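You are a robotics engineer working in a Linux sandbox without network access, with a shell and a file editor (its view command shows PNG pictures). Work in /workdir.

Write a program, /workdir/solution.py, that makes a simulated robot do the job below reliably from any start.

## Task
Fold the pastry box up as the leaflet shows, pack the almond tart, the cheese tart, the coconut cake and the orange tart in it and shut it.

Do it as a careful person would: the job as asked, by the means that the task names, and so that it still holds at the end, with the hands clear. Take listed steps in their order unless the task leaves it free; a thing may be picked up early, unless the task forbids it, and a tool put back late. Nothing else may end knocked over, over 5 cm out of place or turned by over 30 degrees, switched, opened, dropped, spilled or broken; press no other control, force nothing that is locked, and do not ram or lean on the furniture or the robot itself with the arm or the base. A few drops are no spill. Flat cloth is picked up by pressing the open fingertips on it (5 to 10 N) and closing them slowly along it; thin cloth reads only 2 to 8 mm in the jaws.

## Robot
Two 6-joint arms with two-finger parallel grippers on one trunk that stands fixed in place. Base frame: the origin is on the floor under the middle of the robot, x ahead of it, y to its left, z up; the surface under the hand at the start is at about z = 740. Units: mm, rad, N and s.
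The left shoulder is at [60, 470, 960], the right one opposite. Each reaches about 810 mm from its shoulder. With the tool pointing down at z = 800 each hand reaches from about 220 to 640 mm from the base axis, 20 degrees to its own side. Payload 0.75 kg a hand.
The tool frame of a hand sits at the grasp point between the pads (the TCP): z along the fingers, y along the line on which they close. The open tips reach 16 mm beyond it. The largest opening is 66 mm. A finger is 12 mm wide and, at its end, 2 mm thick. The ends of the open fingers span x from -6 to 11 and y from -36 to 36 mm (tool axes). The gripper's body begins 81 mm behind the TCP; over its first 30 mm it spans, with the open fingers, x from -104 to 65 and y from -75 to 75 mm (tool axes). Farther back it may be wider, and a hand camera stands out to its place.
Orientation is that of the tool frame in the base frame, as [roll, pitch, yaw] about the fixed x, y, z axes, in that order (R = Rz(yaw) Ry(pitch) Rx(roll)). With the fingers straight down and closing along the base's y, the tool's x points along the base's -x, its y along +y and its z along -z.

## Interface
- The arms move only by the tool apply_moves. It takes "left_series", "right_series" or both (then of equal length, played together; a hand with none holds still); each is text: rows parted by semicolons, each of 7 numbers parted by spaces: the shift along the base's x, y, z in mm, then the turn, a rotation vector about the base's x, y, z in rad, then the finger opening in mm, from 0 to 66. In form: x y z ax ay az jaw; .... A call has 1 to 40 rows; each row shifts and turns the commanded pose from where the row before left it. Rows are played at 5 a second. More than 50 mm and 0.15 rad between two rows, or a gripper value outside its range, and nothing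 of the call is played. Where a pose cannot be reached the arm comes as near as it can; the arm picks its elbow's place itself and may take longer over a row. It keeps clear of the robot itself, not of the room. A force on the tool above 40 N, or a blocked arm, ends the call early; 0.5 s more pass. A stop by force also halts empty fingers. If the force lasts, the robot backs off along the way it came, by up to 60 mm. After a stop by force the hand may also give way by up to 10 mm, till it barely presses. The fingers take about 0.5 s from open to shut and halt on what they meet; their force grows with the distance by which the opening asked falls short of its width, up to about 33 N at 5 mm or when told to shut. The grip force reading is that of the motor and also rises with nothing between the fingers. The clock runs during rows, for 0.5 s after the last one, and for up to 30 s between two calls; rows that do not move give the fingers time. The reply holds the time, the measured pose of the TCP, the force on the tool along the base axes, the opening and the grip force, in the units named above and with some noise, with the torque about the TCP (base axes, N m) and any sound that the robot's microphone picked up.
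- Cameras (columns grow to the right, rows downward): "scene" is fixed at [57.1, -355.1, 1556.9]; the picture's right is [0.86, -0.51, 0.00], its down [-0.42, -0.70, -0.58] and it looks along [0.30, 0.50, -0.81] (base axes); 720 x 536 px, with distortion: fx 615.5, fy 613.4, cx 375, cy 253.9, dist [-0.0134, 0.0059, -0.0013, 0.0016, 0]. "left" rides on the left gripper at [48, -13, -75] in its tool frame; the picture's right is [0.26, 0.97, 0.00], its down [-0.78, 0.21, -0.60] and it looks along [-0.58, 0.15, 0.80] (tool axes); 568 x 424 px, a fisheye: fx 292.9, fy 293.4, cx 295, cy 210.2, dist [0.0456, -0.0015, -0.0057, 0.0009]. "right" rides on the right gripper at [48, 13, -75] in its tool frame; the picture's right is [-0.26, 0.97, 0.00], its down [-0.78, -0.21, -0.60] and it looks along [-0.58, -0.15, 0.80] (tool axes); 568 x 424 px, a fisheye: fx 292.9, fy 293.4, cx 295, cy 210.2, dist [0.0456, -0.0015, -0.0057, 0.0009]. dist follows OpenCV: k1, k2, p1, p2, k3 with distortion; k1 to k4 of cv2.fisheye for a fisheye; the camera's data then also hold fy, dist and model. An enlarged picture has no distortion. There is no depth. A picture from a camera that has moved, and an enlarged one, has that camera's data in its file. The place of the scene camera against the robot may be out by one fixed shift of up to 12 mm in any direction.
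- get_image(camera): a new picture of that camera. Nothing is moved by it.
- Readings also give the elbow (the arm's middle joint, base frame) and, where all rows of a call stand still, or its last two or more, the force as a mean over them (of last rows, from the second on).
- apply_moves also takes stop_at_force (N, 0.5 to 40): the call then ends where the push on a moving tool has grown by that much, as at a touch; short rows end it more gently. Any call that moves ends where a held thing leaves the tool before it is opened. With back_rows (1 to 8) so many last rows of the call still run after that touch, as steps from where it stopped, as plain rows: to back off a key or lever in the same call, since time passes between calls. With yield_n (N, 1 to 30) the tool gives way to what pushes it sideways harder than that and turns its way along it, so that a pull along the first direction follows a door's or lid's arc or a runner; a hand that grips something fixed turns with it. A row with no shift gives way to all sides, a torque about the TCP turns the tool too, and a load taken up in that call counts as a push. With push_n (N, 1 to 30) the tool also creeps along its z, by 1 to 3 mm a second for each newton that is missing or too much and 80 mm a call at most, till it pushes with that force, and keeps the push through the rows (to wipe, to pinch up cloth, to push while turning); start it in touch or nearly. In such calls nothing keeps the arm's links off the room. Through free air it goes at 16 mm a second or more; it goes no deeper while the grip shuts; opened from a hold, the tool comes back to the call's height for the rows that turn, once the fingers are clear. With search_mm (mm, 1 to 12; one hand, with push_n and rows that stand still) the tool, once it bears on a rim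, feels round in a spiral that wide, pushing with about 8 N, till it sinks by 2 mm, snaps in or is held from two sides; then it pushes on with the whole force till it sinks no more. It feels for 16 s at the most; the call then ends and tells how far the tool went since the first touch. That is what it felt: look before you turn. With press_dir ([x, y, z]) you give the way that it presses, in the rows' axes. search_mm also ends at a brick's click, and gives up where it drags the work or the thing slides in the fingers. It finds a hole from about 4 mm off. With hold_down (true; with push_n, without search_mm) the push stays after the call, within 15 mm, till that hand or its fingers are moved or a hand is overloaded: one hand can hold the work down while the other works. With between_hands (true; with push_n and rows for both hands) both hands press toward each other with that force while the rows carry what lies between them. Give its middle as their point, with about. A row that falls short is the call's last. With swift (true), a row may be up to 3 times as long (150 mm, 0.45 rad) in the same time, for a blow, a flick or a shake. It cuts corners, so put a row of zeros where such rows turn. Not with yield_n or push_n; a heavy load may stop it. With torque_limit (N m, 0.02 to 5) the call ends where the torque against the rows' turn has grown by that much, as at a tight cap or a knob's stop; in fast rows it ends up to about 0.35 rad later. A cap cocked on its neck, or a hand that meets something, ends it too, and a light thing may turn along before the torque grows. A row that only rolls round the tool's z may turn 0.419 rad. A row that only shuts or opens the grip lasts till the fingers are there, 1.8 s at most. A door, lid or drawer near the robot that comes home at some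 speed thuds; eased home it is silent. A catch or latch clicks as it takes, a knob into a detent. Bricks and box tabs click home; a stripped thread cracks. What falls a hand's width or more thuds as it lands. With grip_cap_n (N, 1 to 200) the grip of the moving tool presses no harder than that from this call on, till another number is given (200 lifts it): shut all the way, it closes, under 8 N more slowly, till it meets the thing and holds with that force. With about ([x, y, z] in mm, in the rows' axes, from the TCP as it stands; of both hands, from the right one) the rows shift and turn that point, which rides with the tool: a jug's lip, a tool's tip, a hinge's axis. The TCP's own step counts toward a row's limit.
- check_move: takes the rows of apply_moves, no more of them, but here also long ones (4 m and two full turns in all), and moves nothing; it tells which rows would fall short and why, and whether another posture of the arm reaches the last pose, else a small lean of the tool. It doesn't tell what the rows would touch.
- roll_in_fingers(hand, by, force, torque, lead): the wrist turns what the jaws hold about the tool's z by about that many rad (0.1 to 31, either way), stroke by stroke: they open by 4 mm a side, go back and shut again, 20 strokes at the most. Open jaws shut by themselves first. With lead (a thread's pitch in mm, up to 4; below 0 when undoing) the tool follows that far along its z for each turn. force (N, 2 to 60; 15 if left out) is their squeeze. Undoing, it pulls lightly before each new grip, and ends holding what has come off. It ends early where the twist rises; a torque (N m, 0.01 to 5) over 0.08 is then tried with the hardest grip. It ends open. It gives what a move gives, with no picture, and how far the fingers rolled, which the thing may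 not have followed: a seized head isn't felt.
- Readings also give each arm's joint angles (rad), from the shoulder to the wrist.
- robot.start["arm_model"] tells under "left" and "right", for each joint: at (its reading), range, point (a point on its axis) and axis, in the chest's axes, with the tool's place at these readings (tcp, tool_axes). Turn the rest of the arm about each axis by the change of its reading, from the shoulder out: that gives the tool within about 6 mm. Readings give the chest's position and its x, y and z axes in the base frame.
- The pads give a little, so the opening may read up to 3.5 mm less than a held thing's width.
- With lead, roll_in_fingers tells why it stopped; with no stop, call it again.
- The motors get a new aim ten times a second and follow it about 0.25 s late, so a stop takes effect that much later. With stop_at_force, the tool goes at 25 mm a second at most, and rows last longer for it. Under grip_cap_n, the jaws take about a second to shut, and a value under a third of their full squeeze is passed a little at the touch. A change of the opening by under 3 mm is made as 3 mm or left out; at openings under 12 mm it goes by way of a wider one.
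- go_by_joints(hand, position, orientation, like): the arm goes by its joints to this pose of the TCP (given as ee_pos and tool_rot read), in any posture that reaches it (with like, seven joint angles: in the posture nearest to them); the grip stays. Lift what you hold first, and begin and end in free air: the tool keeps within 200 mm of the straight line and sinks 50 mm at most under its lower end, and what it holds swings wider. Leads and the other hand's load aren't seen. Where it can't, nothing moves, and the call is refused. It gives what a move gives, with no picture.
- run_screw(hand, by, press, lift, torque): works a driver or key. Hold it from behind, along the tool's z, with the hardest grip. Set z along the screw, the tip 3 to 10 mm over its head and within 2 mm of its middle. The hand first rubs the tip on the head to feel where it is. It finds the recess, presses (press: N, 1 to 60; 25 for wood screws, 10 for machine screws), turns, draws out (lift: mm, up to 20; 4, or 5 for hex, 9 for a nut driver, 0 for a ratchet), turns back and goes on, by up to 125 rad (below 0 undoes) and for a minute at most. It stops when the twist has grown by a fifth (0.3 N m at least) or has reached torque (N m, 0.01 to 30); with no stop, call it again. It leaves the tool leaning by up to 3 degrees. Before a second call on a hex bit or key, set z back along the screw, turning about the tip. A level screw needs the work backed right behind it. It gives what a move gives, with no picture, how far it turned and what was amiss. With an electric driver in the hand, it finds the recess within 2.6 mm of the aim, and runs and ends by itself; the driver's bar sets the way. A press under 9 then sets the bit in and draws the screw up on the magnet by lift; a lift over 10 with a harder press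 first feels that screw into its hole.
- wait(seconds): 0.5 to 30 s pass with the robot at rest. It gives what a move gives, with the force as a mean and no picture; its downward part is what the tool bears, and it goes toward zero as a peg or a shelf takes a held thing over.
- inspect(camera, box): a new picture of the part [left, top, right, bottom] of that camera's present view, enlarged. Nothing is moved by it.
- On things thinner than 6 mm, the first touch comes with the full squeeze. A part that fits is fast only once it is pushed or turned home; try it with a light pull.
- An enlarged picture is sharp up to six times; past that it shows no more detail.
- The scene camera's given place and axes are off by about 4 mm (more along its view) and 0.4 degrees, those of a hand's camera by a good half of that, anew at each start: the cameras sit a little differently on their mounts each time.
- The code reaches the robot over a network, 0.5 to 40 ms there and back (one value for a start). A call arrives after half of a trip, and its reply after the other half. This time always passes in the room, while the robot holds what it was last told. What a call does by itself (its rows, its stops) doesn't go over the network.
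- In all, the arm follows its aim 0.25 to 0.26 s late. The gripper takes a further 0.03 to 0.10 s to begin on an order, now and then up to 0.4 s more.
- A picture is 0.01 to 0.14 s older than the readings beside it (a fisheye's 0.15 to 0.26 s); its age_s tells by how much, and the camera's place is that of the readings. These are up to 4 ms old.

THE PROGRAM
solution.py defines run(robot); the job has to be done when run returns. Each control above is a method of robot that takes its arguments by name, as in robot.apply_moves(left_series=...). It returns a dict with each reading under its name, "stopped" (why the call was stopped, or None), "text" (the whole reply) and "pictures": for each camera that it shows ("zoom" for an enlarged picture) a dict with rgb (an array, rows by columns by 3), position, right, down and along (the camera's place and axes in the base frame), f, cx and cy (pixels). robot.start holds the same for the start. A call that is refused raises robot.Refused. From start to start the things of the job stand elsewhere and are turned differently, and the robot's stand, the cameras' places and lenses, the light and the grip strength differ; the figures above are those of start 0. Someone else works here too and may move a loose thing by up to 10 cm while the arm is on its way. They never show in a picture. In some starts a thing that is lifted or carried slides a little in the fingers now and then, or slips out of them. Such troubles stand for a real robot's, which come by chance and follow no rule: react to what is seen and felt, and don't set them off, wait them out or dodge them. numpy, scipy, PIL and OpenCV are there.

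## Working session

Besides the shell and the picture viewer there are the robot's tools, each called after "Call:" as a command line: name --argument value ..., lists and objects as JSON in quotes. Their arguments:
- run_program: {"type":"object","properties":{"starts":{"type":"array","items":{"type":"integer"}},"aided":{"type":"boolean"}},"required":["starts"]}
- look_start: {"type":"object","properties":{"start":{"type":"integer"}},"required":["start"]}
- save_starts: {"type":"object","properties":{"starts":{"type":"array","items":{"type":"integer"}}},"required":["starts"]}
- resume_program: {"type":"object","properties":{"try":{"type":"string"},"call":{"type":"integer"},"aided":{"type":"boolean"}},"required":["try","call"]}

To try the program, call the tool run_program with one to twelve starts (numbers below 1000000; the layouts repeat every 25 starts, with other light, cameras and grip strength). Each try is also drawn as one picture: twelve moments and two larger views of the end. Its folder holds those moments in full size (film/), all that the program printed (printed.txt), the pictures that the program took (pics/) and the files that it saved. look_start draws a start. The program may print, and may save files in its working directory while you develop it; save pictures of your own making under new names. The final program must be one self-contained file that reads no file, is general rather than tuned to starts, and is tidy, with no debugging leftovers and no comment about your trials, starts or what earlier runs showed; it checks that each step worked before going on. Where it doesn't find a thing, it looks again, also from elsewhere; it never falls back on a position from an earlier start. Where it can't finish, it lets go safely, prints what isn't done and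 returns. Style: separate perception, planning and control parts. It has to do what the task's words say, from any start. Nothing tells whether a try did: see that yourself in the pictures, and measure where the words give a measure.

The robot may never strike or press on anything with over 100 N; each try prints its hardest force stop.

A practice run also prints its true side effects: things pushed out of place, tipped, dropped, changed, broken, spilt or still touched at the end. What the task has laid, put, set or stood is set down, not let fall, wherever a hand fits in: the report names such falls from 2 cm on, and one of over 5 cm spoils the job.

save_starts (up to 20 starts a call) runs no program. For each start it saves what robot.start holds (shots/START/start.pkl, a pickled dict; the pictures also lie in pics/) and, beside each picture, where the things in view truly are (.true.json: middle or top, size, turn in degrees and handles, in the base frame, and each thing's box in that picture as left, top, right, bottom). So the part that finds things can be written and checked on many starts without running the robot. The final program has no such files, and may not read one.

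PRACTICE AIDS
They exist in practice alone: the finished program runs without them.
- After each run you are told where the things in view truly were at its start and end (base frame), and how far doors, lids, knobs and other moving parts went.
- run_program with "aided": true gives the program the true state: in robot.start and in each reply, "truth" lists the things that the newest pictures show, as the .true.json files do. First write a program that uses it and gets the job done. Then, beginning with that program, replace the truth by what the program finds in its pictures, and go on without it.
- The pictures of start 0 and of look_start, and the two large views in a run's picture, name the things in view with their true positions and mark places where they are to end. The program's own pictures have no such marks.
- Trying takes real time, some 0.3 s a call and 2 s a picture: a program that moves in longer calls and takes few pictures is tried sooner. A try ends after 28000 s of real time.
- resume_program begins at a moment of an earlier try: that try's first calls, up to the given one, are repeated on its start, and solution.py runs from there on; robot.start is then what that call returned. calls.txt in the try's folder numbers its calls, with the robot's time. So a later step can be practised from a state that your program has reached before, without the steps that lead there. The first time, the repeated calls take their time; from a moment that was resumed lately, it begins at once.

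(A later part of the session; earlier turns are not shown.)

```bash
cd /workdir; ls; wc -l src/*.py dev/*.py
```

```text
dev
pics
runs
shots
solution.py
src
start0
tools
  177 src/a_geom.py
   87 src/b_box.py
  177 src/c1_views.py
  169 src/c2_find_box.py
  100 src/d1_plan.py
  168 src/d2_plan_folds.py
  173 src/e_control.py
   83 src/f1_worker.py
  229 src/f2_job.py
   12 dev/caldata.py
   24 dev/calfit.py
   44 dev/clear.py
   42 dev/dry.py
   21 dev/e1.py
   58 dev/flatfit.py
   85 dev/harness.py
   73 dev/lib0.py
   55 dev/ops.py
 1777 total
```

```bash
cd /workdir; cat src/a_geom.py src/b_box.py
```

```text
import copy
import itertools
import re
from contextlib import contextmanager

import cv2
import numpy as np
from scipy import ndimage
from scipy.optimize import least_squares
from scipy.spatial import ConvexHull
from scipy.spatial.transform import Rotation

# ---------------------------------------------------------------------------
# Geometry
# ---------------------------------------------------------------------------

EX, EY, EZ = np.eye(3)
rad, deg = np.radians, np.degrees


class Failed(Exception):
    """A step of the job could not be done."""


class Unreachable(Failed):
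    """A planned pose lies outside what the arm can do."""


def vec(*values):
    return np.array(values, float)


def unit(v):
    v = np.asarray(v, float)
    return v / np.linalg.norm(v, axis=-1, keepdims=True)


def turn(rotvec):
    return cv2.Rodrigues(np.array(rotvec, float))[0]


def turn_of(matrix):
    return Rotation.from_matrix(matrix).as_rotvec()


def wrap(angle):
    return (angle + np.pi) % (2 * np.pi) - np.pi


def pose(position=(0, 0, 0), axes=np.eye(3)):
    out = np.eye(4)
    out[:3, :3], out[:3, 3] = axes, position
    return out


def inverse(frame):
    return pose(-frame[:3, :3].T @ frame[:3, 3], frame[:3, :3].T)


def carry(frame, points):
    return np.asarray(points, float) @ frame[:3, :3].T + frame[:3, 3]


def shifted(frame, shift):
    return pose(frame[:3, 3] + shift, frame[:3, :3])


def hinge(point, axis, degrees):
    """The motion that turns about the line through point along axis."""
    axes = turn(np.asarray(axis, float) * rad(degrees))
    return pose(point - axes @ point, axes)


def apart(a, b):
    """The distance and the angle between two poses."""
    return vec(np.linalg.norm(b[:3, 3] - a[:3, 3]), np.linalg.norm(turn_of(b[:3, :3] @ a[:3, :3].T)))


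def blend(a, b, share):
    step = turn_of(b[:3, :3] @ a[:3, :3].T)
    return pose(a[:3, 3] + share * (b[:3, 3] - a[:3, 3]), turn(step * share) @ a[:3, :3])


def pointing(position, along, closing):
    """A hand pose with the fingers along one direction, closing along another."""
    z = unit(along)
    y = unit(closing - z * np.dot(closing, z))
    return pose(position, np.column_stack([np.cross(y, z), y, z]))


def rolled(tip, degrees):
    return tip @ hinge(np.zeros(3), EZ, degrees)


def level(degrees):
    return vec(np.cos(rad(degrees)), np.sin(rad(degrees)), 0)


def leaning(heading, tilt):
    """The direction that leans from straight down toward a heading."""
    return level(heading) * np.sin(rad(tilt)) - EZ * np.cos(rad(tilt))


# ---------------------------------------------------------------------------
# Arm kinematics. A hand's pose is that of the middle between its fingertips.
# ---------------------------------------------------------------------------

HANDS = ("left", "right")
OTHER = dict(zip(HANDS, HANDS[::-1]))
SHOULDER = {"left": vec(60, 470, 960), "right": vec(60, -470, 960)}
MIRROR = {"left": vec(-1, 1, 1, -1, 1, -1), "right": np.ones(6)}
UPPER_ARM, FOREARM, WRIST_TO_TCP = vec(59.55, 0, 300), 300.0, 199.7
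TCP_TO_TIP = pose((2.5, 0, 16))
JOINT_LOW = vec(-3.054, -1.815, 0.035, -3.054, -1.832, -3.054)
JOINT_HIGH = vec(3.054, 1.221, 3.106, 3.054, 2.199, 3.054)
JOINT_STIFFNESS = vec(43, 265, 227, 10.4, 42, 10.4) * 1e3
JOINT_LEVERS = vec(600, 600, 480, 220, 220, 100)
JAW_MAX = 66.0
STAND_X, STAND_TOP = 187.0, 835.0


def arm_frames(hand, joints):
    """Elbow, wrist and hand pose at these joint angles."""
    q = joints * MIRROR[hand]
    upper = turn(EZ * q[0]) @ turn(EY * q[1])
    fore = upper @ turn(EY * q[2])
    tool = fore @ turn(EZ * q[3]) @ turn(EY * q[4]) @ turn(EZ * q[5])
    elbow = SHOULDER[hand] + upper @ UPPER_ARM
    wrist = elbow + fore[:, 2] * FOREARM
    return elbow, wrist, pose(wrist + tool[:, 2] * WRIST_TO_TCP, tool) @ TCP_TO_TIP


def forward(hand, joints):
    return arm_frames(hand, joints)[2]


def backward(hand, tip, like=None):
    """Joint angles for a hand pose: nearest to `like`, else with the wrist bent down."""
    tcp = tip @ inverse(TCP_TO_TIP)
    wrist = tcp[:3, 3] - tcp[:3, 2] * WRIST_TO_TCP - SHOULDER[hand]
    span, upper = np.linalg.norm(wrist), np.linalg.norm(UPPER_ARM)
    if span > upper + FOREARM - 2:
        raise Unreachable(f"the {hand} arm is too short for {np.round(tip[:3, 3])}")
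    crank = np.arctan2(UPPER_ARM[0], UPPER_ARM[2])
    waist = np.arctan2(wrist[1], wrist[0])
    shoulder = (np.arctan2(np.hypot(*wrist[:2]), wrist[2]) - crank
                - np.arccos((upper ** 2 + span ** 2 - FOREARM ** 2) / (2 * upper * span)))
    elbow = crank + np.arccos((span ** 2 - upper ** 2 - FOREARM ** 2) / (2 * upper * FOREARM))
    rest = (turn(EZ * waist) @ turn(EY * (shoulder + elbow))).T @ tcp[:3, :3]
    roll, bend = np.arctan2(rest[1, 2], rest[0, 2]), np.arccos(np.clip(rest[2, 2], -1, 1))
    spin = np.arctan2(rest[2, 1], -rest[2, 0])
    options = [vec(waist, shoulder, elbow, roll, bend, spin) * MIRROR[hand],
               vec(waist, shoulder, elbow, wrap(roll + np.pi), -bend, wrap(spin + np.pi)) * MIRROR[hand]]
    if like is None:
        return options[0]
    options = [like + wrap(q - like) for q in options]
    return min(options, key=lambda q: np.abs(q - like).sum())


def within_range(joints, margin):
    return np.all(joints > JOINT_LOW + margin) and np.all(joints < JOINT_HIGH - margin)


def joint_give(hand, joints, force):
    """How far the command must lie beyond these joint angles for the fingertips to push with a force."""
    tip = forward(hand, joints)[:3, 3]
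    levers = np.array([forward(hand, joints + step)[:3, 3] - tip for step in 1e-5 * np.eye(6)]) / 1e-5
    return levers @ force / JOINT_STIFFNESS


def joint_lag(hand, joints, direction):
    """How far the soft joints rest from their command after moving in these directions."""
    elbow, wrist, tip = arm_frames(hand, joints)
    middle = (0.75 * elbow + 0.9 * wrist + 0.35 * tip[:3, 3]) / 2 - SHOULDER[hand]
    load = 2 * 9.81e-3 * np.hypot(*middle[:2])
    return rad(vec(0, 0.165 * load, 0.33, 0.04, 0.06, -0.06)
               - direction * vec(0.1, 0.115 * load, 0.45, 0.25, 0.23, 0.2))
# ---------------------------------------------------------------------------
# The box: rigid panels joined by creases. Its frame lies on the table under the
# middle of the floor, with x toward the lid and y to the left.
# ---------------------------------------------------------------------------

TABLE, CARD, RIM = 740.0, 2.8, 64.0
WALL_X, LID_X, TUCK_X, FRONT_EDGE, TUCK_EDGE = 66.4, 127.6, 256.6, -127.2, 310.5
EAR_Y, OUTER_Y, TOP_Y, INNER_Y, WING_Y = 90.0, 93.2, 154.3, 161.0, 82.0
EAR_EDGE, SIDE_EDGE, WING_EDGE, TAB_X = 152.3, 219.8, 134.0, 35.0
SIGN = {"left": 1, "right": -1}


class Panel:
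    """A panel's outline in the flat blank, and the crease that joins it to its parent."""

    def __init__(self, parent, pivot, axis, outline):
        self.parent, self.axis = parent, axis
        self.pivot = vec(*pivot, CARD / 2)
        flat = np.array(outline, float)
        x, y = flat.T
        self.outline = flat if np.sum(x * np.roll(y, -1) - y * np.roll(x, -1)) > 0 else flat[::-1]
        self.sides = ConvexHull(flat).equations

    def outside(self, points):
        """About how far points of the flat blank lie outside this panel; below zero within it."""
        return (points[..., :2] @ self.sides[:, :2].T + self.sides[:, 2]).max(-1)


def make_panels():
    def both(half):
        return half + [(x, -y) for x, y in half[::-1] if y]

    panels = {
        "floor": Panel(None, (0, 0), EZ, both([(WALL_X, OUTER_Y), (-WALL_X, OUTER_Y)])),
        "front": Panel("floor", (-WALL_X, 0), EY, both(
            [(-WALL_X, EAR_Y), (FRONT_EDGE, EAR_Y), (FRONT_EDGE, 10.5), (-120, 7.5), (-116.7, 0)])),
        "back": Panel("floor", (WALL_X, 0), -EY, both([(LID_X, EAR_Y), (WALL_X, EAR_Y)])),
        "lid": Panel("back", (LID_X, 0), -EY, both([(TUCK_X, WING_Y), (LID_X, WING_Y)])),
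        "tuck": Panel("lid", (TUCK_X, 0), -EY, both(
            [(TUCK_EDGE, 58), (308, 67.5), (301, 75), (291, 77.6), (TUCK_X, 77.6)])),
    }
    ear = np.array([(70, EAR_Y), (125.7, EAR_Y), (123.4, 127.4), (110, EAR_EDGE), (73.7, EAR_EDGE), (70, 149)])
    wing = np.array([(130.5, WING_Y), (250, WING_Y), (232.5, WING_EDGE), (186, WING_EDGE),
                     (157, 115), (143, 104), (134.5, 92.5)])
    for side, s in SIGN.items():
        for wall, end in (("front", -1), ("back", 1)):
            panels[f"{side} {wall} ear"] = Panel(wall, (0, s * EAR_Y), s * EX, ear * (end, s))
        panels[f"{side} wing"] = Panel("lid", (0, s * WING_Y), s * EX, wing * (1, s))
        parent = "floor"
        for part, y0, x0, y1, x1 in (("outer", OUTER_Y, 68.2, TOP_Y, 68.2), ("top", TOP_Y, 64, INNER_Y, 64),
                                     ("inner", INNER_Y, 64, SIDE_EDGE, 61.2)):
            outline = [(-x0, s * y0), (x0, s * y0), (x1, s * y1), (-x1, s * y1)]
            panels[f"{side} {part}"] = Panel(parent, (0, s * y0), s * EX, outline)
            parent = f"{side} {part}"
    return panels


PANELS = make_panels()
NAMES = list(PANELS)


class Box:
    """Where the box stands and how far each crease is folded, in degrees."""

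    def __init__(self, x, y, heading, angles=None):
        self.x, self.y, self.heading = self.place = x, y, heading
        self.angles = {**dict.fromkeys(PANELS, 0.0), **(angles or {})}
        self.frame = pose((x, y, TABLE), turn(EZ * rad(heading)))
        self.frames = None

    def at(self, x, y, heading):
        return Box(x, y, heading, self.angles)

    def folded(self, angles):
        return Box(self.x, self.y, self.heading, {**self.angles, **angles})

    def panel_frames(self):
        """For each panel, the frame that takes its points in the flat blank to where they are."""
        if self.frames is None:
            self.frames = {}
            for name, panel in PANELS.items():
                parent = self.frames.get(panel.parent, self.frame)
                self.frames[name] = parent @ hinge(panel.pivot, panel.axis, self.angles[name])
        return self.frames

    def stacked_frames(self):
        return np.array(list(self.panel_frames().values()))
```

```bash
cd /workdir; cat src/c1_views.py src/c2_find_box.py
```

```text
# ---------------------------------------------------------------------------
# Perception: pictures and the edges in them
# ---------------------------------------------------------------------------

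EDGE_WAYS = 12


def nudge(values):
    return pose(values[:3], turn(values[3:]))


class View:
    """One picture: its lens, its place as read and as it truly is (frame), and its edges."""

    def __init__(self, picture, camera, joints=None):
        self.camera, self.joints = camera, joints
        self.read = pose(picture["position"], np.column_stack([picture[k] for k in ("right", "down", "along")]))
        self.frame = self.read
        self.focal = vec(picture["f"], picture.get("fy") or picture["f"])
        self.centre = vec(picture["cx"], picture["cy"])
        self.fisheye, self.bend = picture.get("model") == "fisheye", picture.get("dist")
        self.rgb = cv2.GaussianBlur(np.asarray(picture["rgb"], np.float32), (0, 0), 0.7)
        light = self.rgb.mean(2)
        warmth = (self.rgb[..., 0] - self.rgb[..., 2]) / (light + 40)
        self.shade = np.dstack([np.log(light + 25), 1.5 * cv2.GaussianBlur(warmth, (0, 0), 0.8)])
        dark = (light < 0.36 * min(np.percentile(light, 75), 190)).astype(np.uint8)
        self.blind = cv2.dilate(cv2.erode(dark, np.ones((7, 7))), np.ones((15, 15)))
        self.blind[:4] = self.blind[-4:] = self.blind[:, :4] = self.blind[:, -4:] = 1
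        self.maps = {}

    def project(self, points):
        x, y, z = np.moveaxis(carry(inverse(self.frame), points), -1, 0)
        if self.fisheye:
            out = np.hypot(x, y) + 1e-9
            angle = np.minimum(np.arctan2(out, z), 1.5)
            scale = angle * np.polyval([*self.bend[::-1], 1], angle * angle) / out
            x, y = x * scale, y * scale
        else:
            x, y = x / np.maximum(z, 1), y / np.maximum(z, 1)
            if self.bend is not None:
                k1, k2, p1, p2, k3 = self.bend
                rr = np.minimum(x * x + y * y, 2)
                scale = 1 + rr * (k1 + rr * (k2 + rr * k3)) + 2 * p1 * y + 2 * p2 * x
                x, y = x * scale + p2 * rr, y * scale + p1 * rr
        return np.stack([x, y], -1) * self.focal + self.centre

    def cells(self, pixels):
        height, width = self.blind.shape
        return (np.clip(pixels[..., 1] + 0.5, 0, height - 1).astype(int),
                np.clip(pixels[..., 0] + 0.5, 0, width - 1).astype(int))

    def scale(self, point):
        """Pixels for each millimetre at a point."""
        return self.focal[0] / np.linalg.norm(point - self.frame[:3, 3], axis=-1)

    def edge_map(self, spread):
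        """For each direction of an edge, how surely one runs within `spread` pixels of each pixel."""
        spread = int(round(spread))
        if spread not in self.maps:
            du, dv = (cv2.Scharr(self.shade, -1, *way) / 32 for way in ((1, 0), (0, 1)))
            total = (du * du + dv * dv).sum(2) + 1e-9
            strength = total / (total + 0.015 ** 2)
            disc = cv2.getStructuringElement(cv2.MORPH_ELLIPSE, (2 * spread + 1,) * 2)
            layers = []
            for way in np.arange(EDGE_WAYS) * np.pi / EDGE_WAYS:
                across = ((dv * np.float32(np.cos(way)) - du * np.float32(np.sin(way))) ** 2).sum(2) / total
                layer = cv2.dilate(cv2.GaussianBlur(strength * across ** 8, (0, 0), 1), disc)
                layers.append(cv2.GaussianBlur(layer, (0, 0), 0.3 + 0.6 * spread))
            self.maps[spread] = np.array(layers) - np.mean(layers, 0)
        return self.maps[spread]

    def support(self, points, tangents, spread):
        """How surely the picture shows an edge at each of these points, and whether it shows the point at all."""
        pixels = self.project(points)
        du, dv = np.moveaxis(self.project(points + tangents) - pixels, -1, 0)
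        way = np.rint(np.arctan2(dv, du) / np.pi * EDGE_WAYS).astype(int) % EDGE_WAYS
        rows, columns = self.cells(pixels)
        shown = self.blind[rows, columns] == 0
        return self.edge_map(spread)[way, rows, columns] * shown, shown


class Edges:
    """Points along the edges of the panels, in the flat blank."""

    def __init__(self, panel, crease, points, tangents):
        self.panel, self.crease, self.points, self.tangents = panel, crease, points, tangents

    def part(self, keep):
        return Edges(self.panel[keep], self.crease[keep], self.points[keep], self.tangents[keep])

    def placed(self, box):
        frames = box.stacked_frames()[self.panel]
        return (np.einsum("nij,nj->ni", frames[:, :3, :3], self.points) + frames[:, :3, 3],
                np.einsum("nij,nj->ni", frames[:, :3, :3], self.tangents))


def make_edges(step=4.0):
    rows = []
    for index, (name, panel) in enumerate(PANELS.items()):
        joined = [other for other in NAMES[1:] if name in (other, PANELS[other].parent)]
        for a, b in zip(panel.outline, np.roll(panel.outline, -1, 0)):
            length, tangent = np.linalg.norm(b - a), vec(*unit(b - a), 0)
            crease = [NAMES.index(other) for other in joined if abs(tangent @ PANELS[other].axis) > 0.999
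                      and abs(np.cross(tangent, vec(*a, 0) - PANELS[other].pivot)[2]) < 0.1]
            for along in np.linspace(2.5, length - 2.5, int((length - 4) / step) + 1) if length > 8 else ():
                rows.append((index, crease[0] if crease else 0, vec(*a, CARD / 2) + tangent * along, tangent))
    edges = Edges(*map(np.array, zip(*rows)))
    x, y, _ = np.abs(edges.points.T)
    return edges.part((y < SIDE_EDGE - 1) | (np.abs(x - TAB_X) > 16))


EDGES = make_edges()


def edges_in_sight(view, box, panels=NAMES):
    """The edges of these panels that no other panel hides from a view."""
    bent = np.abs([box.angles[name] for name in NAMES]) > 30
    edges = EDGES.part(((EDGES.crease == 0) | bent[EDGES.crease]) & np.isin(NAMES, panels)[EDGES.panel])
    backs = np.linalg.inv(box.stacked_frames())
    eyes = (backs @ view.frame[:, 3])[:, :3]
    sight = unit(eyes[edges.panel] - edges.points)
    rim_shows = (np.cross(edges.tangents, EZ) * sight).sum(1) > 0
    edges.points[:, 2] += np.sign(sight[:, 2]) * np.where(rim_shows & (edges.crease == 0), 0.25, 0.5) * CARD
    points = edges.placed(box)[0]
    rays = view.frame[:3, 3] - points
    clear = np.abs((edges.tangents * sight).sum(1)) < 0.95
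    for height in (TABLE + 40, STAND_TOP):
        clear &= points[:, 0] + rays[:, 0] * np.maximum(height - points[:, 2], 0) / np.maximum(rays[:, 2], 1) > STAND_X + 8
    for index, (back, eye) in enumerate(zip(backs, eyes)):
        local = carry(back, points)
        depth = local[:, 2] - CARD / 2
        share = depth / (local[:, 2] - eye[2] + 1e-9)
        hit = local + share[:, None] * (eye - local)
        clear &= (edges.panel == index) | (share < 1e-4) | (share > 1) | (PANELS[NAMES[index]].outside(hit) > 0.5)
    return edges.part(clear)


class Match:
    """The box's edges, each paired with the strongest edge of a picture within reach (in pixels) across it."""

    def __init__(self, view, box, reach, panels=NAMES):
        edges = edges_in_sight(view, box, panels)
        edges = edges.part(view.blind[view.cells(view.project(edges.placed(box)[0]))] == 0)
        points, tangents = edges.placed(box)
        pixels = view.project(points)
        along = unit(view.project(points + tangents) - pixels + 1e-9)
        across = along[:, ::-1] * (1, -1)
        step = max(0.2, reach / 25)
        offsets = np.arange(-reach - 3, reach + 3, step)
        line = pixels[:, None] + across[:, None] * offsets[:, None]
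        strength = np.zeros(line.shape[:2])
        if len(line):
            profile = np.mean([cv2.remap(view.shade, np.float32(line + k * along[:, None]), None, cv2.INTER_LINEAR,
                                         borderMode=cv2.BORDER_REPLICATE) for k in (-1.5, 0, 1.5)], 0)
            slope = ndimage.gaussian_filter1d(profile, max(0.6 / step, 1), axis=1, order=1) / step
            strength = np.linalg.norm(slope, axis=2) * (view.blind[view.cells(line)] == 0)
        peak = (strength >= np.roll(strength, 1, 1)) & (strength > np.roll(strength, -1, 1)) & (strength > 0.01)
        merit = peak * np.minimum(strength, 0.08) * np.maximum(0, 1 - 0.6 * (offsets / reach) ** 2)
        merit[:, np.abs(offsets) > reach] = 0
        found = merit.max(1) > 0
        self.view, self.expected, self.edges, self.across = view, edges.panel, edges.part(found), across[found]
        self.pixels = line[np.arange(len(line)), merit.argmax(1)][found]

    def misses(self, box):
        return ((self.view.project(self.edges.placed(box)[0]) - self.pixels) * self.across).sum(1)


def solve(misses, start, prior, spread, tolerance, rounds=4):
    """The values that make the misses small, outliers aside, and lie near the prior, by the measure of spread."""
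    values = np.array(start, float)
    for _ in range(rounds):
        now = misses(values) / tolerance
        slopes = np.array([misses(values + step) / tolerance - now for step in np.diag(spread) * 1e-4]) / 1e-4
        weighted = slopes / (1 + now * now) ** 1.5
        normal = weighted @ slopes.T + 4 * np.eye(len(values))
        values -= spread * np.linalg.solve(normal, weighted @ now + 4 * (values - prior) / spread)
    return values
# ---------------------------------------------------------------------------
# Perception: the box, and the calibration that its flat blank gives
# ---------------------------------------------------------------------------

def likely_places(views, box, shift, swing, count=4, step=7.0):
    """The places within a shift (mm) and a swing (degrees) of the box's where the pictures most look like it."""
    shifts = np.arange(-shift, shift + 1, step)
    grid = np.stack(np.meshgrid(shifts, shifts, [0], indexing="ij"), -1)
    swings = np.arange(-swing, swing + 1, 2.5)
    scores = np.zeros((len(swings), len(shifts), len(shifts)))
    middle = box.frame[:3, 3]
    for view in views:
        points, tangents = edges_in_sight(view, box).placed(box)
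        some = slice(None, None, 1 + len(points) // 110)
        for score, angle in zip(scores, swings):
            motion = hinge(middle, EZ, angle)
            score += view.support(carry(motion, points[some]) + grid, tangents[some] @ motion[:3, :3].T,
                                  0.6 * step * view.scale(middle))[0].mean(2)
    peaks = np.argwhere(scores == ndimage.maximum_filter(scores, 5))
    peaks = peaks[np.argsort(-scores[tuple(peaks.T)])[:count]]
    return [box.at(box.x + shifts[i], box.y + shifts[j], box.heading + swings[k]) for k, i, j in peaks]


def fit_view(view, box, shift, swing):
    """Place a view by the flat blank alone. Tells whether it shows the blank."""
    given, middle = view.frame, pose(box.frame[:3, 3])
    spread, best = vec(30, 30, 20, 0.07, 0.07, 0.1), (0, given)
    for place in likely_places([view], box, shift, swing, step=10.0):
        start, values = box.frame @ inverse(place.frame) @ given, np.zeros(6)

        def misses(values):
            view.frame = middle @ nudge(values) @ inverse(middle) @ start
            return match.misses(box)

        view.frame = start
        for reach in (16, 12, 8, 5, 3, 2.5):
            match = Match(view, box, reach)
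            values = solve(misses, values, 0, spread, reach / 4, rounds=3)
            hits = np.sum(np.abs(misses(values)) < 1)
        if hits > max(best[0], 110, 0.5 * len(match.expected)):
            best = hits, view.frame
        if hits > max(200, 0.65 * len(match.expected)):
            break
    hits, view.frame = best
    return hits > 0


def fit_mount(views):
    """How far a hand's camera sits from its given place, by the outline of the open fingertips in its pictures."""
    points, tangents = [], []
    for s in (-1, 1):
        for depth in np.arange(2, 24, 1.5):
            points += [(6.5 + 0.22 * depth, s * (35.1 + 0.39 * depth), -0.4 - depth),
                       (-3.1 - 0.21 * depth, s * 33, -0.4 - depth), (0.26 * depth - 1.6, s * 33, -0.4)]
            tangents += [(-0.22 * s, -0.39, s), (-0.21 * s, 0, -s), (-s, 0, 0)]
    points, tangents = np.array(points), np.array(tangents)
    light = np.percentile([view.rgb.mean(2) for view in views], 70, axis=0).astype(np.float32)
    given = np.mean([inverse(forward(view.camera, view.joints)) @ view.read for view in views], 0)
    view, shift = copy.copy(views[0]), np.zeros(3)

    def pixels(shift, points=points):
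        view.frame = given @ pose(shift)
        return view.project(points)

    for reach in (22, 16, 10, 6, 4, 3):
        across = unit(pixels(shift, points + 0.1 * tangents) - pixels(shift))[:, ::-1] * (1, -1)
        line = pixels(shift)[:, None] + across[:, None] * np.arange(-reach, reach, 0.1)[:, None]
        profile = cv2.remap(light, np.float32(line), None, cv2.INTER_LINEAR)
        found = line[np.arange(len(line)), ndimage.gaussian_filter1d(profile, 6, axis=1, order=1).argmin(1)]
        shift = solve(lambda shift: ((pixels(shift) - found) * across).sum(1), shift, 0, np.full(3, 3.0), reach / 3)
    return shift


class Calibration:
    """How the joints differ from their motors' readings, and the hands' cameras from their given places."""

    SPREAD = np.concatenate([rad([1.2, 1.2, 1.2, 3, 1.5, 3])] * 2 + [vec(0.4, 0.4, 0.4, *rad([0.25] * 3))] * 2)

    def __init__(self, values):
        rows = np.reshape(values, (4, 6))
        self.offsets, self.mounts = dict(zip(HANDS, rows)), dict(zip(HANDS, rows[2:]))

    def place(self, view):
        true = forward(view.camera, view.joints + self.offsets[view.camera])
        view.frame = true @ inverse(forward(view.camera, view.joints)) @ view.read @ nudge(self.mounts[view.camera])
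        return view


def calibrate(views, box):
    """The calibration and the blank's place that agree with views placed by the blank, and how well each agrees."""
    seen = [inverse(view.frame) @ box.frame for view in views]
    corners = vec((0, 150, 0), (0, -150, 0), (200, 0, 0), (-100, 0, 0))
    mounts = [(*fit_mount([view for view in views if view.camera == hand]), 0, 0, 0) for hand in HANDS]

    def apply(values):
        calibration = Calibration(values[4:])
        for view in views:
            calibration.place(view)
        return box.at(*values[:3])

    def corner_misses(values):
        goal = carry(apply(values).frame, corners)
        return np.ravel([carry(view.frame @ local, corners) - goal for view, local in zip(views, seen)])

    def edge_misses(values):
        blank, bloom = apply(values), values[3]
        return np.concatenate([match.misses(blank) for match in matches]) + bloom

    values = prior = np.concatenate([(box.x, box.y, box.heading), np.zeros(13), *mounts])
    spread = np.concatenate([(50, 50, 20, 0.3), Calibration.SPREAD])
    for tolerance in (20, 8, 3):
        values = solve(corner_misses, values, prior, spread * tolerance, tolerance)
    for reach in (5, 3, 2.5):
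        matches = [Match(view, apply(values), reach) for view in views]
        values = solve(edge_misses, values, prior, spread / 2, 1.0, rounds=3)
    blank = apply(values)
    return Calibration(values[4:]), blank, np.array([agreement([match], blank) for match in matches])


def agreement(matches, box):
    """The share of the box's edges in sight that the pictures bear out."""
    hits = sum(np.sum(np.abs(match.misses(box)) < 1.5) for match in matches)
    return hits / max(sum(len(match.expected) for match in matches), 100)


def likely_angle(views, box, name, low, high):
    """The angle of one crease at which the pictures most look like the box."""
    panels = [other for other in NAMES if name in (other, PANELS[other].parent)] + [name.replace("outer", "inner")]
    angles = np.arange(low, high + 1, 3.0)
    scores = -0.01 * np.abs(angles - box.angles[name])
    for index, angle in enumerate(angles):
        trial = box.folded({name: angle})
        for view in views:
            support, shown = view.support(*edges_in_sight(view, trial, panels).placed(trial), 2)
            scores[index] += np.sum(support - 0.15 * shown)
    return angles[scores.argmax()]


def refine(views, box, reaches):
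    """The box with its place and its creases fitted to the edges nearby, and how well it agrees."""
    bent = [name for name in NAMES if box.angles[name]]
    values = prior = vec(box.x, box.y, box.heading, *(box.angles[name] for name in bent))
    spread = vec(20, 20, 10, *[4] * len(bent))

    def built(values):
        return box.at(*values[:3]).folded(dict(zip(bent, values[3:])))

    def misses(values):
        trial = built(values)
        return np.concatenate([match.misses(trial) for match in matches])

    for reach in reaches:
        matches = [Match(view, built(values), reach) for view in views]
        values = solve(misses, values, prior, spread, reach / 3, rounds=2)
    return built(values), agreement(matches, built(values))


def follow_box(views, box, unsure):
    """The box as the views show it now, and how well it agrees; unsure gives the range of creases just moved."""
    def fitted(trial):
        trial = trial.at(*refine(views, trial, (9, 6, 4))[0].place)
        for name, (low, high) in unsure.items():
            trial = trial.folded({name: likely_angle(views, trial, name, low, high)})
        return refine(views, trial, (8, 5, 3, 3))

    fits = [fitted(likely_places(views, box, 20, 7.5, 1, 5.0)[0])]
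    if fits[0][1] < 0.6:
        fits += [fitted(place) for place in likely_places(views, box, 126, 35, 3)]
    return max(fits, key=lambda fit: fit[1])
```

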